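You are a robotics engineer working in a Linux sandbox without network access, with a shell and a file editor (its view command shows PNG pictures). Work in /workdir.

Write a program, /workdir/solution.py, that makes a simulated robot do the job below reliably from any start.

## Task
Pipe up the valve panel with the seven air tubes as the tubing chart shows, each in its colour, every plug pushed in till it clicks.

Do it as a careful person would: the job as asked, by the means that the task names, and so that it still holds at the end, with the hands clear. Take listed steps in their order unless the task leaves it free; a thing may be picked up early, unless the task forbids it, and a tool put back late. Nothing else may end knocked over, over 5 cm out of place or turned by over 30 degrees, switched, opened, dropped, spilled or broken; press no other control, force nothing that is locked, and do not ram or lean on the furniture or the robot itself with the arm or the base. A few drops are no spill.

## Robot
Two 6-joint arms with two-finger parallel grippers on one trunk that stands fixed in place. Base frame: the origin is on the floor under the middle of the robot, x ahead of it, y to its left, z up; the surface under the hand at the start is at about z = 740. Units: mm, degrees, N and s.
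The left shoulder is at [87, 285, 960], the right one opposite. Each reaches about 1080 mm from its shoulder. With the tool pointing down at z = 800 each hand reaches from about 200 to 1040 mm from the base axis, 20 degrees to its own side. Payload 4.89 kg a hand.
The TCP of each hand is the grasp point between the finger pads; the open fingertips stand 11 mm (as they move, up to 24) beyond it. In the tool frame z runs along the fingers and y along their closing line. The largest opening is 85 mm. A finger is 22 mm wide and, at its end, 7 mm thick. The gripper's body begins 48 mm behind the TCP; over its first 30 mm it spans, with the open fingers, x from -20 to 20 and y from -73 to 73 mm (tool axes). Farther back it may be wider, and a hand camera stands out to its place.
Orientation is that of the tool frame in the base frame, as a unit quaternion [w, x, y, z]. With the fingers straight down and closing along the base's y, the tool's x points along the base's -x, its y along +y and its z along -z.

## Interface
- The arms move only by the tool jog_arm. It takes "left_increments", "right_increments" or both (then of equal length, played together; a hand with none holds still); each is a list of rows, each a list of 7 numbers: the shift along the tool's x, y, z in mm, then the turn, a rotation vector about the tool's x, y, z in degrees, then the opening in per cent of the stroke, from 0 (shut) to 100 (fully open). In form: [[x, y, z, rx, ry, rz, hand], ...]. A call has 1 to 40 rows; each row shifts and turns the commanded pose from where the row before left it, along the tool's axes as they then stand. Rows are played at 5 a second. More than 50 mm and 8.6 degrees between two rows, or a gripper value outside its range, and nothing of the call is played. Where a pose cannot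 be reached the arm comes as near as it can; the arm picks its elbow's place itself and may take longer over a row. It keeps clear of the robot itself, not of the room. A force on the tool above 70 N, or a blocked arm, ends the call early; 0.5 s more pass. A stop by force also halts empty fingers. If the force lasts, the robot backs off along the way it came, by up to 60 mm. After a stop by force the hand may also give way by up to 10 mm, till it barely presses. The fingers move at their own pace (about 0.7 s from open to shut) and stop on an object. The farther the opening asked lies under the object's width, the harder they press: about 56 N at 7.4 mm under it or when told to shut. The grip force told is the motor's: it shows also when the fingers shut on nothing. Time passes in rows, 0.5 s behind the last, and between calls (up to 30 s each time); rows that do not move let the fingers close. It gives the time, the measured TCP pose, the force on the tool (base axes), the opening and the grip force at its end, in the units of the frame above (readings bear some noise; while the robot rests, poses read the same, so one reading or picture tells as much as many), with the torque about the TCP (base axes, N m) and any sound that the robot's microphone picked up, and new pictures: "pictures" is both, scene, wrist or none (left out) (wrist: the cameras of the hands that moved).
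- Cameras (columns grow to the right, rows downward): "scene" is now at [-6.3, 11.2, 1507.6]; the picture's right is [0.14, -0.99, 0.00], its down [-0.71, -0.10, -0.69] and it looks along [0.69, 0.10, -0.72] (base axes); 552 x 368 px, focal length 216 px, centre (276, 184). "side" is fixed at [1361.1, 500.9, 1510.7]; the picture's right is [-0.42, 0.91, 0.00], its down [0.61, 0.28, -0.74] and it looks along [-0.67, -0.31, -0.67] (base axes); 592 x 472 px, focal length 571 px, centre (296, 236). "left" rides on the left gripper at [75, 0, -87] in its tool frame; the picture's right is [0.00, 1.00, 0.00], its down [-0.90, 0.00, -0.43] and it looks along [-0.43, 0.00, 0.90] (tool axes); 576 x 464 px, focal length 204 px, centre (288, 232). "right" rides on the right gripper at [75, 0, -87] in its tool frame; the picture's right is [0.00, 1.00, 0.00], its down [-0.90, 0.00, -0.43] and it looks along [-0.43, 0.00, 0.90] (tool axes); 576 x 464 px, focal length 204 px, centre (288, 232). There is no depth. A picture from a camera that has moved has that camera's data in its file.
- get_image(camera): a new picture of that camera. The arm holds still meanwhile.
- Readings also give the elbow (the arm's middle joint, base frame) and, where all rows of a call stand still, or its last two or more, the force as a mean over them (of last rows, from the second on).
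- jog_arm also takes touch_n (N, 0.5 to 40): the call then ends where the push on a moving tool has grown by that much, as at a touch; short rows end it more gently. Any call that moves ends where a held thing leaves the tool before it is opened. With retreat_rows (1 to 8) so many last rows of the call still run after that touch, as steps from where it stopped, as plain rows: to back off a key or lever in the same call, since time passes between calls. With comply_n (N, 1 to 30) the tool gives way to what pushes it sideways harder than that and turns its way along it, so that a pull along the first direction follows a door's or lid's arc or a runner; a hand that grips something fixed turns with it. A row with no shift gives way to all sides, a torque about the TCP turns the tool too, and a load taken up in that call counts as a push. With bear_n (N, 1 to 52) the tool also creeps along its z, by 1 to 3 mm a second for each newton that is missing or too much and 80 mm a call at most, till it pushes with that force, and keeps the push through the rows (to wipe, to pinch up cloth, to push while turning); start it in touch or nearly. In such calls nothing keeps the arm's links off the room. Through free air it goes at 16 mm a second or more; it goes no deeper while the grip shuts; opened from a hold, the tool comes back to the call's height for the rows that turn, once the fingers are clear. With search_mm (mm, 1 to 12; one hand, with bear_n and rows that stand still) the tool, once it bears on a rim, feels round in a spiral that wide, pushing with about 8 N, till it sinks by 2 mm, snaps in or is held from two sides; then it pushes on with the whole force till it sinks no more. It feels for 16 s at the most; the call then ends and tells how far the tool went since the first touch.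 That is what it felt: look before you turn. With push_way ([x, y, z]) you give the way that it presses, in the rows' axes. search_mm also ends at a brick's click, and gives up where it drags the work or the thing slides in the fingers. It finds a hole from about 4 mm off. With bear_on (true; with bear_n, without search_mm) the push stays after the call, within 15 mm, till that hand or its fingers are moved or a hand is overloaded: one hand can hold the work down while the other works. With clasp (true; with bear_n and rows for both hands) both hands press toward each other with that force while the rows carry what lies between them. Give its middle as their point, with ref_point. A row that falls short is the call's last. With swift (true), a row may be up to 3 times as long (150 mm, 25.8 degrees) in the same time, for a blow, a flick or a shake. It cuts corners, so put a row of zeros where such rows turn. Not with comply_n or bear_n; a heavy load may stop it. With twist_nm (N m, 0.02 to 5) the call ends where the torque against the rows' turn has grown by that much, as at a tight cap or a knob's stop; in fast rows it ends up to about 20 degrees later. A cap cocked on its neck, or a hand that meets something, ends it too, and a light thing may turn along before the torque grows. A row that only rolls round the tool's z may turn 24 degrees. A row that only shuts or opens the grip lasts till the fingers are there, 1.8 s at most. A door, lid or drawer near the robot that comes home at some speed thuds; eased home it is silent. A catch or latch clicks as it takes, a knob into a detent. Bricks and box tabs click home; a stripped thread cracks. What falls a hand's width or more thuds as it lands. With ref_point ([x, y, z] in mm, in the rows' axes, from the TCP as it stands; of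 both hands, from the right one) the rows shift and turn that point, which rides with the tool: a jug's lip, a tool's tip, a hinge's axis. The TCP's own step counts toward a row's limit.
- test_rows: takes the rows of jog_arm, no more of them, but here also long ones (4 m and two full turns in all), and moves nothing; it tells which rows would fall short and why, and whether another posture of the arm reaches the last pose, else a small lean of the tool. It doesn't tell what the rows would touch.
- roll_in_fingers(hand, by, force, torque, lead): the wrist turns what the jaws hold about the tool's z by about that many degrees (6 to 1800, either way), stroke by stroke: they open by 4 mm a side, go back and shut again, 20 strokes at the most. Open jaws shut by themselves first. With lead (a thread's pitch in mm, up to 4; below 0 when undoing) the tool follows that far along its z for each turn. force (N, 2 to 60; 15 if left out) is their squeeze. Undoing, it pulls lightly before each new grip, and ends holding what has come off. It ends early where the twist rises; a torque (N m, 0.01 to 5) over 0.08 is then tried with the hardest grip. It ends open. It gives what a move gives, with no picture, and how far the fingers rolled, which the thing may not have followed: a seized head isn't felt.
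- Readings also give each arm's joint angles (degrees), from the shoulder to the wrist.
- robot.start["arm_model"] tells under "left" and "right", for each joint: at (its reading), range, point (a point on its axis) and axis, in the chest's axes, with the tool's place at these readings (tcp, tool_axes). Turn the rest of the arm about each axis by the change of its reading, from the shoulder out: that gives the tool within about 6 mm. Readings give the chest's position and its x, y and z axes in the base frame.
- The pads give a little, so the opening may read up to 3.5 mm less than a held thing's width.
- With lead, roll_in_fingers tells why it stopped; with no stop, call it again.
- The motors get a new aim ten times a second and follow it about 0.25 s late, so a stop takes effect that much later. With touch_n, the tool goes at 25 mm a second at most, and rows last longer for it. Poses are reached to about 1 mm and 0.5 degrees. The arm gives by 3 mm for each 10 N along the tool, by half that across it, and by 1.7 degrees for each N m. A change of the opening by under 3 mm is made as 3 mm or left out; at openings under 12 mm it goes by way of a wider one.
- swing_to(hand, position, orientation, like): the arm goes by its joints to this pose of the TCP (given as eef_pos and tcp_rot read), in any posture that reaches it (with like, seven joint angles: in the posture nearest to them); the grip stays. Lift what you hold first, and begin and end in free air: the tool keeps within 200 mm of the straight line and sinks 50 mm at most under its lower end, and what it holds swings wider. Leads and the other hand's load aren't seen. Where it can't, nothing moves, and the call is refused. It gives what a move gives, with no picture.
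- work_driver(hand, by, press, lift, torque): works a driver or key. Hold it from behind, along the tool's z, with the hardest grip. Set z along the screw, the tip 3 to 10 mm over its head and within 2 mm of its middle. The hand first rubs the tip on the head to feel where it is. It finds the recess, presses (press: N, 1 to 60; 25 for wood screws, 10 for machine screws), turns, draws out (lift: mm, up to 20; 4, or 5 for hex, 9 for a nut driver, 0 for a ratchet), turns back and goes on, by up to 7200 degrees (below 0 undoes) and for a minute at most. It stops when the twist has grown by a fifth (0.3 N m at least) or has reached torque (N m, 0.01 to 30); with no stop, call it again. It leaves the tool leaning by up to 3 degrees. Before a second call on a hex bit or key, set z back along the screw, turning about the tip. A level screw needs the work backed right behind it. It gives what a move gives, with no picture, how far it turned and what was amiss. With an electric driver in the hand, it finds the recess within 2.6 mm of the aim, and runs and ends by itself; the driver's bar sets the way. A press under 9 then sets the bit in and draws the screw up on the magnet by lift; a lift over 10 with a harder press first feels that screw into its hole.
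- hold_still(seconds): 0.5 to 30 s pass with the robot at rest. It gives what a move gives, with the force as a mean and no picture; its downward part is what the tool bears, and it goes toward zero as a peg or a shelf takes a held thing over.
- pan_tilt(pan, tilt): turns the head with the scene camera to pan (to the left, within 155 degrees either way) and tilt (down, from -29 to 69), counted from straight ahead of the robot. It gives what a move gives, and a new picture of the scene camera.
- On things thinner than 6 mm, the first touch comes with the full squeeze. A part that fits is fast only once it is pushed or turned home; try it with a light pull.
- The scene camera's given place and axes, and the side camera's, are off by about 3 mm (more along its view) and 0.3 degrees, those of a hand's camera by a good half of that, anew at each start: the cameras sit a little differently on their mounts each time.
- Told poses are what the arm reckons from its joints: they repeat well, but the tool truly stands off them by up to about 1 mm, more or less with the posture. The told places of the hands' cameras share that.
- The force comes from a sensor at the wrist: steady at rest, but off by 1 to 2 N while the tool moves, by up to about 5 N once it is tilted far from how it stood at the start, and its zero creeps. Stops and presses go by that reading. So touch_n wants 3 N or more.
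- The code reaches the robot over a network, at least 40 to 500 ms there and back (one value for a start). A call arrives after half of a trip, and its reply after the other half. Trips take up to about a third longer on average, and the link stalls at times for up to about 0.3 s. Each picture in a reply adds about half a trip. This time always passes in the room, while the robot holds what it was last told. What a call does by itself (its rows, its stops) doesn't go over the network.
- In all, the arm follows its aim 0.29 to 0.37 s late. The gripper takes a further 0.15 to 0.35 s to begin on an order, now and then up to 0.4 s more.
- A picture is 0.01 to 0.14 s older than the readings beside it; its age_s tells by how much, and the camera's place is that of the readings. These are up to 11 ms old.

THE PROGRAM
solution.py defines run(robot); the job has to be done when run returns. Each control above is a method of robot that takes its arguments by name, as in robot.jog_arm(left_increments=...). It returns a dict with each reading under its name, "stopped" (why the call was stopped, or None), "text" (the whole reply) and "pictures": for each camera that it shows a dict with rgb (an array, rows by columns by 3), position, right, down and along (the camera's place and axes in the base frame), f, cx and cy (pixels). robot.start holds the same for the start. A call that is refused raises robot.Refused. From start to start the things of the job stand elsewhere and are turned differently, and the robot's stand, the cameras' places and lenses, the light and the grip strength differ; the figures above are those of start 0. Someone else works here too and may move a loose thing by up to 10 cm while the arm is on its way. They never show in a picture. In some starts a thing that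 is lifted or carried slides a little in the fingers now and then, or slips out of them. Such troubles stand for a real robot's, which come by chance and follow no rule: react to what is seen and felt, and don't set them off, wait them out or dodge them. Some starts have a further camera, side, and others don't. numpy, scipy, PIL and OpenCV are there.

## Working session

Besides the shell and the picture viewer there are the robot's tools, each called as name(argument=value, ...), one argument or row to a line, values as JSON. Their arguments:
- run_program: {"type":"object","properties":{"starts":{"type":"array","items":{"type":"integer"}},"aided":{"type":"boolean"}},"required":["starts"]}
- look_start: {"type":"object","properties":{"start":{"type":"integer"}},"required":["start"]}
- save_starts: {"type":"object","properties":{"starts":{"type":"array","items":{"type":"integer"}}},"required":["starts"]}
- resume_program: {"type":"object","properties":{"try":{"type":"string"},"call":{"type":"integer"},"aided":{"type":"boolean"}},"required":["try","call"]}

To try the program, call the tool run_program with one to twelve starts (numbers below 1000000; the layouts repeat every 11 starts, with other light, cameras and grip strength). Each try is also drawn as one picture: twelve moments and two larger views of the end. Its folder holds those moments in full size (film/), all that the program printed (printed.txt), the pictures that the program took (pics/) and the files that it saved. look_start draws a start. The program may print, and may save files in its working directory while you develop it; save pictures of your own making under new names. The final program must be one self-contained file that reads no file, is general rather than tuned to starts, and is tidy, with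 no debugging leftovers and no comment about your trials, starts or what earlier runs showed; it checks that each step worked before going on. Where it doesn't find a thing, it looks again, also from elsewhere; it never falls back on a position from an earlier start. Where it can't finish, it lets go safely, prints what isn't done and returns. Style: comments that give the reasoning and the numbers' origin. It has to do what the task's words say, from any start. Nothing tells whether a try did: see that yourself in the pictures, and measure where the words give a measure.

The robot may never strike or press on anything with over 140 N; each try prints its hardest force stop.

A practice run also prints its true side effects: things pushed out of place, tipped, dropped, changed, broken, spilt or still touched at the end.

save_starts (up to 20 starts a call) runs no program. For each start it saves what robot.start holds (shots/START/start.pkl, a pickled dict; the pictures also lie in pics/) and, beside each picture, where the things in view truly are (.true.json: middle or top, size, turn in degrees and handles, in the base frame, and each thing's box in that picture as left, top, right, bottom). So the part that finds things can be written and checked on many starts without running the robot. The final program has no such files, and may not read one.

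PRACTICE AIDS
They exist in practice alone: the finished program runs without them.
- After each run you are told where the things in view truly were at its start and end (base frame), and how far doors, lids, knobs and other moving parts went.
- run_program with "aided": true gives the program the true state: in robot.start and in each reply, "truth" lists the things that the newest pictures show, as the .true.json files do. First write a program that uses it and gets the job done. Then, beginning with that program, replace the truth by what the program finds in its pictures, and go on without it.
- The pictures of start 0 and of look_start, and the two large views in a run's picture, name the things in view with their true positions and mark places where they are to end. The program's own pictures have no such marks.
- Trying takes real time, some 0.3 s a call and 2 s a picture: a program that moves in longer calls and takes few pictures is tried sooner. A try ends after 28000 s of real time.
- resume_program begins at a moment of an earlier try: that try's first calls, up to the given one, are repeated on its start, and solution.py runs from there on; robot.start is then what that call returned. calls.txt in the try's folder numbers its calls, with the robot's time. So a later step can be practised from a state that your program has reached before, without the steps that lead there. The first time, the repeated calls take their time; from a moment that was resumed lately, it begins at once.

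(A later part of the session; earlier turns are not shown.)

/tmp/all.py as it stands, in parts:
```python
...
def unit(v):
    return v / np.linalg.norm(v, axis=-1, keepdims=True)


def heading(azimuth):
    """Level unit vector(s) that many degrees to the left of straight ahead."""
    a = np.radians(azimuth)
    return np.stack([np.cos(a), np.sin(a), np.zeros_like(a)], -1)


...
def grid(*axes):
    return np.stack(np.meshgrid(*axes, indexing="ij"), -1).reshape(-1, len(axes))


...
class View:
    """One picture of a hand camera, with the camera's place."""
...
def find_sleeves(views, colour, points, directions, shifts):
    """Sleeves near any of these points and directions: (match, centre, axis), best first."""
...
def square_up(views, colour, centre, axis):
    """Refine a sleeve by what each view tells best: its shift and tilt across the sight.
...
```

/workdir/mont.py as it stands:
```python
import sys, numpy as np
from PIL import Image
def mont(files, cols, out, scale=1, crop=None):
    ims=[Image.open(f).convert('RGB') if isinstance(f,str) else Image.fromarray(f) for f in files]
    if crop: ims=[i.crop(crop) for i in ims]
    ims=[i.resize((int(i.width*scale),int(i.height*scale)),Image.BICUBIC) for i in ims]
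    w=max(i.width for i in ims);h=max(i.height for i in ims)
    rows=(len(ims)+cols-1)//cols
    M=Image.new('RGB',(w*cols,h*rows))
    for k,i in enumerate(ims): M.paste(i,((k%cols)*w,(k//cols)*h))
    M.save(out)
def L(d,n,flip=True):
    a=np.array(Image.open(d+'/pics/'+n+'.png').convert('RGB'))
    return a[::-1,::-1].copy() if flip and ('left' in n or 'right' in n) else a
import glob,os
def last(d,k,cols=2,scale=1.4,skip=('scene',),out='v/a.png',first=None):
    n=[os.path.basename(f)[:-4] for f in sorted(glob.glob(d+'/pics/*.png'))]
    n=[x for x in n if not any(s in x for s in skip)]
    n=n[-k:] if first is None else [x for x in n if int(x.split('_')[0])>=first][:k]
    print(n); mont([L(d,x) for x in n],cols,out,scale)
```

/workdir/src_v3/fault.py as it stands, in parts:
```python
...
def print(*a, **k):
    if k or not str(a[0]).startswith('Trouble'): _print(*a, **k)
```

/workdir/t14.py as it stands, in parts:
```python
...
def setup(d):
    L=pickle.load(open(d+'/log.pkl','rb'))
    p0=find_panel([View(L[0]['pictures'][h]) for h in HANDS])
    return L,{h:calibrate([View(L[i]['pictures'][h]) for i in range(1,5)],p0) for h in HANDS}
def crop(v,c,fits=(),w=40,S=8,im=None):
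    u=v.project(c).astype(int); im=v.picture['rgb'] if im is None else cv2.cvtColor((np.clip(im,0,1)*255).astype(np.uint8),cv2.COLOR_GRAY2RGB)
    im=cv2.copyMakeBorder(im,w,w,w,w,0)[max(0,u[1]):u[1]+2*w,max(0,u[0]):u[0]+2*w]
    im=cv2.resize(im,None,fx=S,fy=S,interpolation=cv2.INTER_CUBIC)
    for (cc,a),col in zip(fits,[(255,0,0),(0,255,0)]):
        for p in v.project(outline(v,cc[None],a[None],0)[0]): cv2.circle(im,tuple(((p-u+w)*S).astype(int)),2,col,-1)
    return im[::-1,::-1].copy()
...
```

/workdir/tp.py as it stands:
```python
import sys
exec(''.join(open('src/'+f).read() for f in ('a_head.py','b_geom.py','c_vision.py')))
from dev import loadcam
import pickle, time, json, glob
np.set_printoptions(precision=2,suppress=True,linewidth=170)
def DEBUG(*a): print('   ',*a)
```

```bash
cd /workdir && cat > t36.py <<'E'
from t14 import *
L0,C=setup('runs/030_start35'); L=pickle.load(open('runs/033_start35/log.pkl','rb')); panel,mount=C['left']
ims=[]; near=np.array([608,-5,850.])
ks=[k for k,o in enumerate(L[:42]) if 'left' in o.get('pictures',{}) and 'left_eef_pos' in o]; print(ks)
for trio in (ks[0:3],ks[3:6]):
    vs=[View(L[k]['pictures']['left'],mount) for k in trio]
    pts=near+grid(*[np.arange(-45,46,3.)]*3)
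    D=unit(np.r_[[-Z],0.3*heading(np.arange(0,360,60))-Z,0.7*heading(np.arange(0,360,30))-Z,1.4*heading(np.arange(0,360,20))-Z,3*heading(np.arange(0,360,20))-Z])
    F=find_sleeves(vs,'yellow',pts,D,[X,Y,Z])
    for m,c,a in F[:2]:
        c2,a2,d=square_up(vs,'yellow',c,a); print(trio,round(m,2),c,a,'tilt',np.degrees(np.arccos(-a[2])).round(),'->',c2,a2,round(d,1))
    ims+=[crop(v,near,[F[0][1:]] if F else [],w=50,S=3) for v in vs]
mont(ims,6,'v/a.png')
E
python t36.py
```

```text
[4, 5, 6, 9, 10, 11, 14, 15, 16, 19, 20, 21, 24, 25, 26, 29, 30, 31, 34, 35, 36, 39, 40, 41]
```

View /workdir/v/a.png

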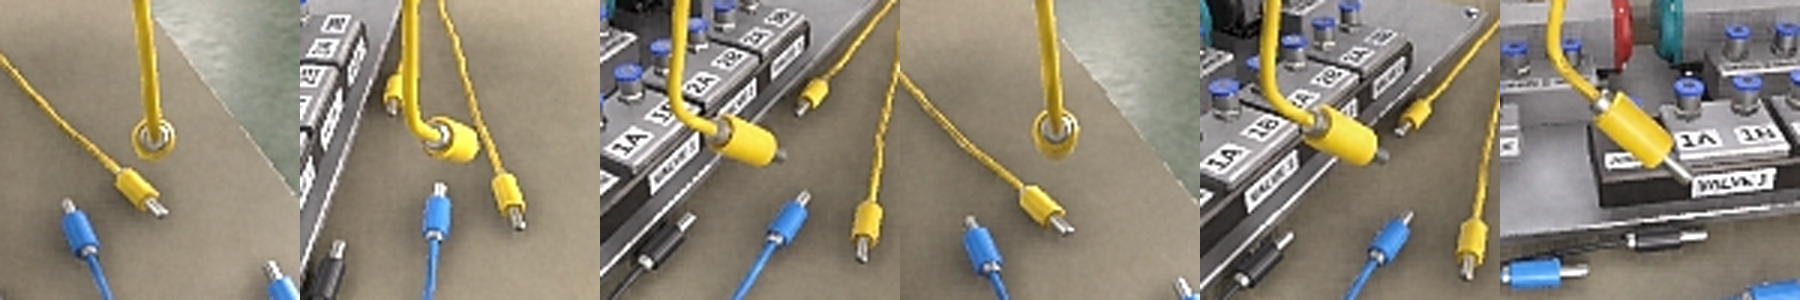

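```bash
cd /workdir && cat build.sh && wc -l src/*.py && cat src/a_head.py src/b_geom.py
```

```text
#!/bin/bash
# usage: build.sh job-file [final]
cd /workdir
cat src/a_head.py src/b_geom.py src/c_vision.py src/d_arms.py src/$1 > /tmp/all.py
if [ "$2" = final ]; then grep -v '^ *\(DEBUG\|TRUTH\)' /tmp/all.py > solution.py; else cat /tmp/all.py src/dbg.py $2 > solution.py; fi
python -m py_compile solution.py && wc -l solution.py
   41 src/a_head.py
   63 src/b_geom.py
  309 src/c_vision.py
  147 src/d_arms.py
   51 src/dbg.py
  507 src/e_job.py
   31 src/fault.py
   12 src/res.py
    5 src/x1.py
   12 src/x2.py
    7 src/x_common.py
   17 src/x_survey.py
 1202 total
"""Pipe up the valve panel with its seven air tubes.

Plan. The plugs lie flat but go in from above, and a tube that hangs from one
end presents its other plug upright, ready to be taken. So for each tube one
hand lifts a plug off the table, the other takes the plug that hangs below, the
two trade heights, and the first hand takes its own plug anew, now upright too.
Both hands then carry the tube to its two ports, find both holes, and only then
push the plugs home. Whatever slips on the way is taken again by the same steps.

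Units are mm, degrees and N. All finding is done with the two hand cameras.
"""
import cv2
import numpy as np
from scipy.optimize import least_squares
from scipy.spatial.transform import Rotation

X, Y, Z = np.eye(3)
HANDS = ("left", "right")
SIDE = {"left": 1, "right": -1}
OTHER = {"left": "right", "right": "left"}

# The panel's build, measured from pictures: the top of each port's blue collar
# from that of port 1A (x to the back, y to the left, z up). Where the panel
# stands is found anew every time.
PORTS = {
    "AIR OUT": (24, 112, -3.5), "AIR IN": (0, 35, -8),
    "1A": (0, 0, 0), "1B": (0, -34, 0), "2A": (0, -68, 0),
    "2B": (0, -102, 0), "3A": (0, -136, 0), "3B": (0, -170, 0),
    "RED OPEN": (70, 95, -2), "RED SHUT": (70, 61, -2),
    "TEAL OPEN": (70, -50, -2), "TEAL SHUT": (70, -84, -2),
    "BLACK OPEN": (70, -195, -2), "BLACK SHUT": (70, -229, -2),
}
MODEL = np.array(list(PORTS.values()), float)
TABLE = -57                      # the table top, in the panel's frame
TABLE_ABOUT = 740                # its height in the base frame, as told
PLATE = (-51, 159, -326, 228)    # x and y span of the base plate, 8 mm thick
FITTINGS = (-48, 159, -290, 185)  # the part of it that the fittings stand on
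BENCH = (-232, 120, -680, 580)   # the table top within reach, less a rim

# A plug: a steel stem, then the coloured sleeve that the fingers hold.
STEM, HALF_SLEEVE, SLEEVE_RADIUS = 14, 12, 6.5


# ---------------------------------------------------------------- geometry

def unit(v):
    return v / np.linalg.norm(v, axis=-1, keepdims=True)


def heading(azimuth):
    """Level unit vector(s) that many degrees to the left of straight ahead."""
    a = np.radians(azimuth)
    return np.stack([np.cos(a), np.sin(a), np.zeros_like(a)], -1)


def azimuth_of(v):
    return float(np.degrees(np.arctan2(v[1], v[0])))


def wrap(angle):
    return (angle + 180) % 360 - 180


def turned(v, angle):
    """A vector turned about the vertical."""
    return Rotation.from_euler("z", angle, degrees=True).apply(v)


def attitude(azimuth, lean, bank=0):
    """Tool axes with the fingers leaning from straight down toward the azimuth.

    The jaws close on a level line, and the camera trails below the hand, from
    where it sees a held plug's stem and the port under it. bank then tips the
    whole about the azimuth's line, the fingertips to the left.
    """
    turn = Rotation.from_euler("yxz", [-lean, bank, azimuth], degrees=True).as_matrix()
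    return turn @ np.diag([-1.0, 1.0, -1.0])


def grid(*axes):
    return np.stack(np.meshgrid(*axes, indexing="ij"), -1).reshape(-1, len(axes))


class Panel:
    """The panel's frame: origin on port 1A, turned by yaw about the vertical."""

    def __init__(self, origin, yaw):
        self.origin, self.yaw = np.array(origin, float), float(yaw)
        self.axes = np.stack([heading(self.yaw), heading(self.yaw + 90), Z], 1)

    def to_base(self, local):
        return np.asarray(local, float) @ self.axes.T + self.origin

    def to_local(self, points):
        return (points - self.origin) @ self.axes

    def port(self, name):
        return self.to_base(PORTS[name])

    def outside(self, points, span):
        """Level distance of points from a rectangle of the panel; below 0 inside."""
        p = self.to_local(points)
        return np.max([span[0] - p[..., 0], p[..., 0] - span[1],
                       span[2] - p[..., 1], p[..., 1] - span[3]], axis=0)
```

```bash
cd /workdir && cat src/c_vision.py
```

```text
# ------------------------------------------------------------------ vision

def blackness(r, g, b):
    """How much each pixel looks like black plastic; 1 and more is sure.

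    It is darker than its surroundings and, unlike a shadow, greyer than the
    table: in any light its warmth is about 0.085 less. Blue lies far below that.
    """
    bright, warm = np.maximum(np.maximum(r, g), b), (r + g - 2 * b) / (r + g + 2 * b + 20)
    # The table is the warmest large surface in the 250 rows that the gripper leaves free.
    table = np.percentile(warm[:250][bright[:250] > np.percentile(bright[:250], 30)], 80)
    grey = (table - warm) / 0.085
    around = np.maximum(cv2.medianBlur(bright.astype(np.uint8), 51), 0.7 * np.percentile(bright, 75))
    # Closing fills the stripe of glare, up to 6 px wide, that runs along a sleeve.
    dark = cv2.morphologyEx((1.02 - bright / around) / 0.25, cv2.MORPH_CLOSE, np.ones((1, 7)))
    return np.min([dark, (grey - 0.12) / 0.5, (2.7 - grey) / 0.7], axis=0)


class View:
    """One picture of a hand camera, with the camera's place."""

    def __init__(self, picture, mount=np.zeros(6)):
        self.picture = picture
        self.rgb = np.asarray(picture["rgb"], np.float32)
        self.maps = {}
        self.remount(mount)

    def remount(self, mount):
        """Correct the told place by a shift and a turn in the camera's own axes."""
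        told = np.array([self.picture[k] for k in ("right", "down", "along")], float).T
        self.position = np.array(self.picture["position"], float) + told @ mount[:3]
        self.axes = told @ Rotation.from_rotvec(np.radians(mount[3:])).as_matrix()

    def project(self, points):
        q = (points - self.position) @ self.axes
        centre = np.array([self.picture["cx"], self.picture["cy"]])
        return centre + self.picture["f"] * q[..., :2] / np.maximum(q[..., 2:], 1)

    def likeness(self, kind):
        """Per pixel, from 0 to 1, how much it looks like a tube of that colour.

        A colour's excess over the root of its brightness changes least between
        shade and glare: blue and yellow plastic give 4.5 to 8.5, the beige table
        and the grey metal under 2.3. The "plain" kinds are the bare excess of a
        colour: blur leaves their edges in place, whatever lies behind.
        """
        if kind not in self.maps:
            r, g, b = cv2.split(cv2.GaussianBlur(self.rgb, (0, 0), 0.6))
            if kind == "plain blue":
                value = (b - r) / 130
            elif kind == "plain yellow":
                value = (np.minimum(r, g) - b) / 130
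            elif kind == "blue":
                value = ((b - r) / np.sqrt(b + r + 10) - 1.3) / 4
            elif kind == "yellow":
                value = ((np.minimum(r, g) - b) / np.sqrt(np.minimum(r, g) + b + 10) - 2.2) / 3
            elif kind == "plain black":
                value = 1.3 - 1.3 * cv2.morphologyEx(g, cv2.MORPH_OPEN, np.ones((7, 7))) / np.percentile(g, 85)
            else:
                value = blackness(r, g, b)
            if "black" not in kind:
                # Glare drives a colour's own channels to their limit and bleaches a
                # stripe along the sleeve, which is filled in from both its sides.
                own = b if "blue" in kind else np.minimum(r, g)
                value = np.where(own > 0.94 * np.percentile(own, 99.9),
                                 cv2.morphologyEx(value, cv2.MORPH_CLOSE, np.ones((7, 7))), value)
            self.maps[kind] = np.clip(value, 0, 1.5 if "plain" in kind else 1).astype(np.float32)
        return self.maps[kind]

    def sample(self, kind, points):
        """Likeness at the places where these points show; 0 outside the picture."""
        image = self.likeness(kind)
        u, v = np.moveaxis(self.project(points) - 0.5, -1, 0)
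        inside = (u >= 0) & (v >= 0) & (u < image.shape[1] - 1) & (v < image.shape[0] - 1)
        u, v = u * inside, v * inside
        i, j = v.astype(int), u.astype(int)
        s, t = u - j, v - i
        return inside * ((image[i, j] * (1 - s) + image[i, j + 1] * s) * (1 - t)
                         + (image[i + 1, j] * (1 - s) + image[i + 1, j + 1] * s) * t)

    def on_circle(self, kind, centres, radius):
        """Likeness round level circles, twelve values for each centre."""
        return self.sample(kind, centres[..., None, :] + radius * heading(np.arange(0, 360, 30)))


def find_panel(views):
    """Rough place of the panel from its pattern of 14 blue dots, or None."""
    step = 3
    xs, ys = np.arange(400, 1200, step), np.arange(-700, 700, step)
    points = grid(xs, ys, [TABLE_ABOUT - TABLE - 3]).astype(float)
    dots = np.zeros((len(xs), len(ys)), np.float32)
    for view in views:
        top = view.sample("plain blue", points).reshape(dots.shape).astype(np.float32)
        spot = cv2.GaussianBlur(top, (0, 0), 4 / step) - cv2.GaussianBlur(top, (0, 0), 12 / step)
        # The cap keeps a few strong blots (plugs, the chart) from outweighing the pattern.
        dots = np.maximum(dots, np.clip(spot / 0.15, 0, 1))
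    dots = cv2.GaussianBlur(dots, (0, 0), 1)
    best_score, best = 0, None
    for yaw in np.arange(-30, 31, 1.0):
        shifts = np.round(Panel((0, 0, 0), yaw).to_base(MODEL)[:, :2] / step).astype(int)
        score = np.mean([np.roll(dots, -shift, (0, 1)) for shift in shifts], axis=0)
        i, j = np.unravel_index(score.argmax(), score.shape)
        if score[i, j] > best_score:
            best_score, best = score[i, j], Panel((xs[i], ys[j], TABLE_ABOUT - TABLE), yaw)
    DEBUG("coarse", best_score, best.origin, best.yaw)
    return best if best_score > 0.5 else None


def find_collar(view, near, reach):
    """The middle of the free collar within reach of a point, at its height, or None.

    A collar is a blue ring from 4 to 8 mm round a grey bore. The bore is the mark
    to go by, as the ring's outside is drawn out by its wall in a slanting view.
    """
    centre = near
    for span, step in ((reach, 0.75), (0.8, 0.1)):
        offsets = np.arange(-span, span + 0.01, step)
        centres = centre + grid(offsets, offsets, [0])
        ring = view.on_circle("plain blue", centres, 5.6)
        bore = view.on_circle("plain blue", centres, 2.6).mean(-1)
        best = np.argmax(ring.mean(-1) - bore)
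        centre = centres[best]
    middle = view.sample("plain blue", centre)
    # A ring that is blue all round is neither partly hidden nor a piece of tube.
    whole = ring[best].min() > max(0.25, 0.45 * ring[best].max())
    return centre if whole and middle < 0.7 * ring[best].mean() else None


def calibrate(views, panel):
    """Fit the panel's place and the camera's mount to the collars that views show.

    Returns (panel, mount), or None if too few collars agree. The mount is held
    near its told place by the stated scatter of about 2 mm and 0.2 degrees.
    """
    x = np.r_[panel.origin, panel.yaw, np.zeros(6)]

    def misses(x):
        ports = Panel(x[:3], x[3]).to_base(MODEL)
        out = []
        for view, (indices, pixels) in zip(views, seen):
            view.remount(x[4:])
            out.append((view.project(ports[indices]) - pixels).ravel())
        return np.concatenate(out + [x[4:7] * 0.3 / 2, x[7:] * 0.3 / 0.2])

    for reach in (9, 3):
        seen = []
        for view in views:
            view.remount(x[4:])
            found = [find_collar(view, p, reach) for p in Panel(x[:3], x[3]).to_base(MODEL)]
            indices = [i for i, p in enumerate(found) if p is not None]
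            seen.append((indices, view.project(np.reshape([found[i] for i in indices], (-1, 3)))))
        if sum(len(indices) for indices, _ in seen) < 16:
            return None
        x = least_squares(misses, x, loss="soft_l1", f_scale=0.3).x
    DEBUG("calib", [len(i) for i, _ in seen], x, np.median(np.abs(misses(x))))
    return (Panel(x[:3], x[3]), x[4:]) if np.median(np.abs(misses(x))) < 0.7 else None


def outline(view, centres, axes, grow):
    """Points on the outline of sleeves (grown by so many mm) as the view sees them.

    These are both flanks, the far end's rim, and just the corners of the near
    end, whose middle lies behind steel.
    """
    sight = unit(centres - view.position)
    away = axes * np.sign(np.sum(axes * sight, -1, keepdims=True) + 1e-9)
    across = unit(np.cross(away, sight))
    t, a = np.linspace(-0.85, 0.85, 9), np.radians([35, 60, 90, 120, 145, -35, -145])
    along = np.r_[t * HALF_SLEEVE, t * HALF_SLEEVE, np.sign(a) * (HALF_SLEEVE + grow)]
    side = np.r_[np.ones(9), -np.ones(9), np.cos(a)] * (SLEEVE_RADIUS + grow)
    rim = np.r_[np.zeros(18), np.sin(a)] * (SLEEVE_RADIUS + grow)
    return (centres[:, None] + along[:, None] * away[:, None] + side[:, None] * across[:, None]
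            + rim[:, None] * np.cross(away, across)[:, None])


def sleeve_match(views, kind, centres, axes, band):
    """How well sleeves so placed fit: colour just inside the outline, none just outside."""
    return np.mean([(view.sample(kind, outline(view, centres, axes, -band))
                     - view.sample(kind, outline(view, centres, axes, band))).mean(-1)
                    for view in views], axis=0)


def refine_sleeve(views, colour, centre, axis, shifts, tilts):
    """Climb to the best fit, moving along shifts and tilting the axis toward tilts."""
    shifts, tilts = np.reshape(shifts, (-1, 3)), np.reshape(tilts, (-1, 3))
    moves = grid(*[(0, -1, 1)] * (len(shifts) + len(tilts)))
    plain = "plain " + colour
    for kind, step, band, times in ((colour, 1.5, 2.5, 8), (plain, 0.7, 1.6, 3), (plain, 0.3, 1.2, 4), (plain, 0.12, 1, 4)):
        for _ in range(times):
            centres = centre + step * moves[:, :len(shifts)] @ shifts
            axes = unit(axis + step / HALF_SLEEVE * moves[:, len(shifts):] @ tilts)
            best = sleeve_match(views, kind, centres, axes, band).argmax()
            centre, axis = centres[best], axes[best]
            if best == 0:
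                break
    return sleeve_match(views, colour, centre[None], axis[None], 2.5)[0], centre, axis


def find_sleeves(views, colour, points, directions, shifts):
    """Sleeves near any of these points and directions: (match, centre, axis), best first."""
    for view in views:
        # A sleeve is 13 mm thick and a tube 4: only a sleeve covers this cross.
        cross = 3.5 * np.array([view.axes[:, 0], view.axes[:, 1], -view.axes[:, 0], -view.axes[:, 1]])
        points = points[view.sample(colour, points) > 0.45]
        points = points[view.sample(colour, points[:, None] + cross).min(-1) > 0.3]
    if not len(points):
        return []
    scores = np.array([sleeve_match(views, colour, points, np.tile(d, (len(points), 1)), 3)
                       for d in directions])
    left, found = scores.max(0), []
    while left.max() > 0.3 and len(found) < 20:
        best = left.argmax()
        axis = directions[scores[:, best].argmax()]
        tilts = [X, Y] if len(shifts) == 3 else np.cross(Z, axis)
        found.append(refine_sleeve(views, colour, points[best], axis, shifts, tilts))
        left[np.linalg.norm(points - points[best], axis=1) < HALF_SLEEVE] = 0
    found.sort(key=lambda sleeve: -sleeve[0])
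    return [sleeve for i, sleeve in enumerate(found)
            if all(np.linalg.norm(sleeve[1] - better[1]) > 9 for better in found[:i])]


def tube_beyond(view, colour, centre, way):
    """How clearly a tube runs on from a sleeve's end that way (past its 4 mm steel ring)."""
    across = unit(np.cross(way, centre - view.position))
    places = centre + np.arange(18, 34, 3)[:, None, None] * way + np.arange(-5, 6)[:, None] * across
    seen = view.sample(colour, places)
    return (seen[:, :-2] + seen[:, 1:-1] + seen[:, 2:]).max(1).mean() / 3


def square_up(views, colour, centre, axis):
    """Refine a sleeve by what each view tells best: its shift and tilt across the sight.

    The tilt toward a camera shows only in the sleeve's ends, which are chamfered
    and mislead. Returns (centre, axis, degrees by which the views disagree).
    """
    for _ in range(2):
        across = [unit(np.cross(axis, centre - view.position)) for view in views]
        fits = [refine_sleeve([view], colour, centre, axis, a, a) for view, a in zip(views, across)]
        ways = np.array(across + [axis])
        seen = np.array([((c - centre) @ a, x @ a) for (_, c, x), a in zip(fits, across)] + [(0, 0)])
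        change = np.linalg.lstsq(ways, seen, rcond=None)[0]
        centre, axis = centre + change[:, 0], unit(axis + change[:, 1])
        centre = refine_sleeve(views, colour, centre, axis, axis, [])[1]
    return centre, axis, np.degrees(np.abs(ways @ change - seen)[:, 1].max())


def find_hanging(views, colour, panel, near):
    """The plug that hangs still near a point, as (centre, axis toward the tip), or None.

    The last view is a second picture from the place of the one before it.
    """
    *views, later = views
    offsets = np.arange(-105, 106, 3.0)
    points = near + grid(offsets, offsets, offsets)
    # Neither a plug on the table nor one in the panel is meant.
    points = points[(points[:, 2] > TABLE_ABOUT + 35) & (panel.outside(points, FITTINGS) > 10)]
    directions = unit(np.r_[[-Z], 0.3 * heading(np.arange(0, 360, 60)) - Z,
                            0.7 * heading(np.arange(0, 360, 30)) - Z])
    for match, centre, axis in find_sleeves(views, colour, points, directions, [X, Y, Z])[:3]:
        if match < 0.5:
            break
        centre, axis, discord = square_up(views, colour, centre, axis)
        across = unit(np.cross(axis, centre - later.position))
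        places = [refine_sleeve([view], colour, centre, axis, across, [])[1] for view in (views[-1], later)]
        least = min(sleeve_match([view], colour, centre[None], axis[None], 2.5)[0] for view in views + [later])
        DEBUG("hanging", round(match, 2), centre, axis * 57.3, "discord", discord, "least", least, "drift", np.linalg.norm(places[0] - places[1]))
        # A plug that swings, or has its like behind it, does not fit all views alike.
        if discord < 3 and least > 0.55 * match and np.linalg.norm(places[0] - places[1]) < 1.2:
            return centre, axis
    return None


def find_lying(view, colour, panel, reach):
    """Plugs that lie in the open: (drawback, centre, axis toward the tip), best first."""
    points = panel.to_base(grid(np.arange(*BENCH[:2], 3), np.arange(*BENCH[2:], 3), [0]))
    points = points[np.linalg.norm((points - view.position)[:, :2], axis=1) < reach]
    points[:, 2] = panel.origin[2] + TABLE + SLEEVE_RADIUS + 8 * (panel.outside(points, PLATE) < 0)
    # The fingertips show 20 px below the picture's middle.
    points = points[view.project(points)[:, 1] < view.picture["cy"] + 14]
    # What shows on or behind the fittings (up to 80 mm high) is no lying plug.
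    sight = view.position - points
    for height in (0, 40, 80):
        keep = panel.outside(points + sight * height / sight[:, 2:], FITTINGS) > 0
        points, sight = points[keep], sight[keep]
    plugs = []
    for match, centre, axis in find_sleeves([view], colour, points, heading(np.arange(0, 180, 15)), [X, Y]):
        behind, ahead = (tube_beyond(view, colour, centre, way) for way in (-axis, axis))
        if ahead > behind:
            behind, ahead, axis = ahead, behind, -axis
        # The open fingers come down 10 to 18 mm from the axis and sweep inward.
        beside = grid(np.arange(-12, 13, 3), np.r_[-19:-10:2, 11:20:2]) @ [axis, np.cross(Z, axis)] + centre
        blue, yellow, black, dark = (view.sample(kind, beside - 3 * Z) > 0.5
                                     for kind in ("blue", "yellow", "black", "plain black"))
        clutter = np.mean(blue | yellow | black & dark)
        # A sleeve has a sharp edge on both flanks, unlike a shadow or the table's rim.
        inner, outer = (view.sample("plain " + colour, outline(view, centre[None], axis[None], grow)[0, :18])
                        for grow in (-2, 2))
        doubt = 1.3 - match - min((inner - outer).reshape(2, 9).mean(1).min(), 0.3)
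        # A dark edge runs on both ways, a plug's tube only one.
        if doubt > 0.72 or behind < max(0.25, ahead + 0.15) or clutter > 0.6:
            continue
        on_plate_edge = np.ptp(np.sign(panel.outside(beside, PLATE))) > 0
        drawback = (4 * clutter + 1.5 * on_plate_edge + 1.5 * doubt
                    + 3 * max(0, 0.4 - (behind - ahead)) + (panel.outside(centre, FITTINGS) < 35))
        plugs.append((drawback, centre, axis))
        DEBUG("lying", colour, match, centre, azimuth_of(axis), behind, ahead, clutter, "doubt", doubt, "drawback", drawback)
    return sorted(plugs, key=lambda plug: plug[0])
```

```bash
cd /workdir && cat src/d_arms.py
```

```text
# ------------------------------------------------------------------ motion

class Trouble(Exception):
    """A step did not work out; the caller takes stock and tries again."""


class Pose:
    """Where a tool is to be: TCP position, and angles as in attitude()."""

    def __init__(self, position, azimuth, lean, bank=0):
        self.position, self.angles = np.array(position, float), np.array([azimuth, lean, bank], float)
        self.azimuth, self.lean, self.bank = self.angles
        self.axes = attitude(*self.angles)

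    def shifted(self, by):
        return Pose(self.position + by, *self.angles)

    def toward(self, goal, share):
        return Pose(self.position + share * (goal.position - self.position),
                    *(self.angles + share * (goal.angles - self.angles)))


class Arms:
    """Moves both hands to poses in the base frame, by the robot's relative rows."""

    def __init__(self, robot):
        self.robot, self.reply = robot, robot.start
        self.opening = {h: 85.0 for h in HANDS}
        self.mount = {h: np.zeros(6) for h in HANDS}
        self.sounds = ""                   # all that was heard so far
        self.pose = {}                     # as commanded
        for hand in HANDS:
            self.set_aim(hand, *self.measured(hand), 0)

    def measured(self, hand):
        w, x, y, z = self.reply[hand + "_tcp_rot"]
        return np.array(self.reply[hand + "_eef_pos"], float), Rotation.from_quat([x, y, z, w]).as_matrix()

    def height(self, hand):
        return self.reply[hand + "_eef_pos"][2]

    def gap(self, hand):
        return self.reply[hand + "_finger_gap"]

    def strained(self, hand):
        """Whether the hand pushes or pulls; the sensor's zero may be off by 5 N."""
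        return np.linalg.norm(self.reply[hand + "_contact_force"]) > 8

    def set_aim(self, hand, position, axes, about):
        """Note the commanded pose; its azimuth is counted on from about, without a jump."""
        back, bank, azimuth = Rotation.from_matrix(axes * [-1, 1, -1]).as_euler("yxz", degrees=True)
        self.pose[hand] = Pose(position, about + wrap(azimuth - about), -back, bank)

    def jog(self, rows, **options):
        try:
            self.reply = self.robot.jog_arm(**{h + "_increments": rows[h] for h in rows}, **options)
        except self.robot.Refused as refusal:
            raise Trouble("a move was refused: %s" % refusal) from None
        self.sounds += str(self.reply.get("heard") or "")

    def move(self, *legs, opening=None, pace=45, touch=None, look=False, again=True):
        """Go through legs, each {hand: Pose}; returns True if a touch ended the move.

        pace is the longest row in mm, touch a force that ends the move.
        """
        self.opening.update(opening or {})
        hands = [h for h in HANDS if h in (opening or {}) or any(h in leg for leg in legs)]
        paths = {h: [self.pose[h]] for h in hands}
        for leg in legs or [{}]:
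            ends = {h: (paths[h][-1], leg.get(h, paths[h][-1])) for h in hands}
            # A row may turn by 8.6 degrees at most.
            rows = max(max(np.linalg.norm(b.position - a.position) / pace,
                           np.abs(b.angles - a.angles).sum() / 8, 1)
                       for a, b in ends.values())
            # Free moves start and end softly, which makes their middle 1.5 times as fast.
            soft = rows > 1 and not touch
            shares = np.linspace(0, 1, int(np.ceil(rows * (1.5 if soft else 1))) + 1)[1:]
            for h, (a, b) in ends.items():
                paths[h] += [a.toward(b, s * s * (3 - 2 * s) if soft else s) for s in shares]
        self.play(paths, touch, look)
        stopped = self.reply["stopped"]
        short = max([self.follow(h, paths[h]) for h in hands])
        DEBUG_MOVE(self, hands, paths)
        if stopped and not (touch and "as much as was asked" in stopped):
            raise Trouble(stopped)
        if not stopped and short > 3 and again:
            # Rows go by the tool's axes: a degree's error in them is 5 mm after 300.
            return self.move({h: paths[h][-1] for h in hands}, pace=pace, touch=touch, look=look, again=False)
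        if not stopped and short > 6:
            raise Trouble("a hand fell %.0f mm short of its aim" % short)
        return bool(stopped)

    def play(self, paths, touch, look):
        rows = {}
        for hand, path in paths.items():
            rows[hand] = [np.r_[a.axes.T @ (b.position - a.position),
                                np.degrees(Rotation.from_matrix(a.axes.T @ b.axes).as_rotvec()),
                                self.opening[hand] / 0.85].tolist()
                          for a, b in zip(path, path[1:])]
        for first in range(0, len(path) - 1, 40):       # 40 rows to a call
            options = {"touch_n": touch} if touch else {}
            if look and first + 40 >= len(path) - 1:
                options["pictures"] = "wrist"
            self.jog({h: rows[h][first:first + 40] for h in rows}, **options)
            if self.reply["stopped"]:
                break

    def follow(self, hand, path):
        """Keep track of the robot's commanded pose; returns how far a free hand fell short."""
        position, axes = self.measured(hand)
        goal = path[-1]
        short = np.linalg.norm(position - goal.position)
        if self.reply["stopped"]:
            # The robot now commands the place where the tool got to.
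            goal = min(path, key=lambda p: np.linalg.norm(position - p.position))
        elif self.strained(hand):
            # The arm is springy, and its command stands while the tool is held back.
            position, axes, short = goal.position, goal.axes, 0
        elif short < 3:
            # Poses are met with a scatter of 1 mm; going part way to the reading
            # keeps the reckoning from drifting without taking that scatter over.
            position = goal.position + 0.4 * (position - goal.position)
            axes = Rotation.from_rotvec(0.4 * Rotation.from_matrix(axes @ goal.axes.T).as_rotvec()).as_matrix() @ goal.axes
        self.set_aim(hand, position, axes, goal.azimuth)
        return short

    def bear(self, hand, force, rows, **options):
        """Push straight down with a force; returns True if something clicked home."""
        heard = len(self.sounds)
        self.jog({hand: [[0] * 6 + [self.opening[hand] / 0.85]] * rows}, bear_n=force,
                 push_way=(self.pose[hand].axes.T @ -Z).tolist(), **options)
        self.set_aim(hand, *self.measured(hand), self.pose[hand].azimuth)
        DEBUG_MOVE(self, [hand], {hand: [self.pose[hand]]})
        return "snap" in self.sounds[heard:]

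    def wait(self, seconds):
        self.reply = self.robot.hold_still(seconds=seconds)
        self.sounds += str(self.reply.get("heard") or "")

    def view(self, hand, fresh=False):
        """The hand camera's picture from where it stands now."""
        picture = self.reply.get("pictures", {}).get(hand)
        if fresh or picture is None:
            picture = self.robot.get_image(camera=hand)["pictures"][hand]
        return View(picture, self.mount[hand])
```

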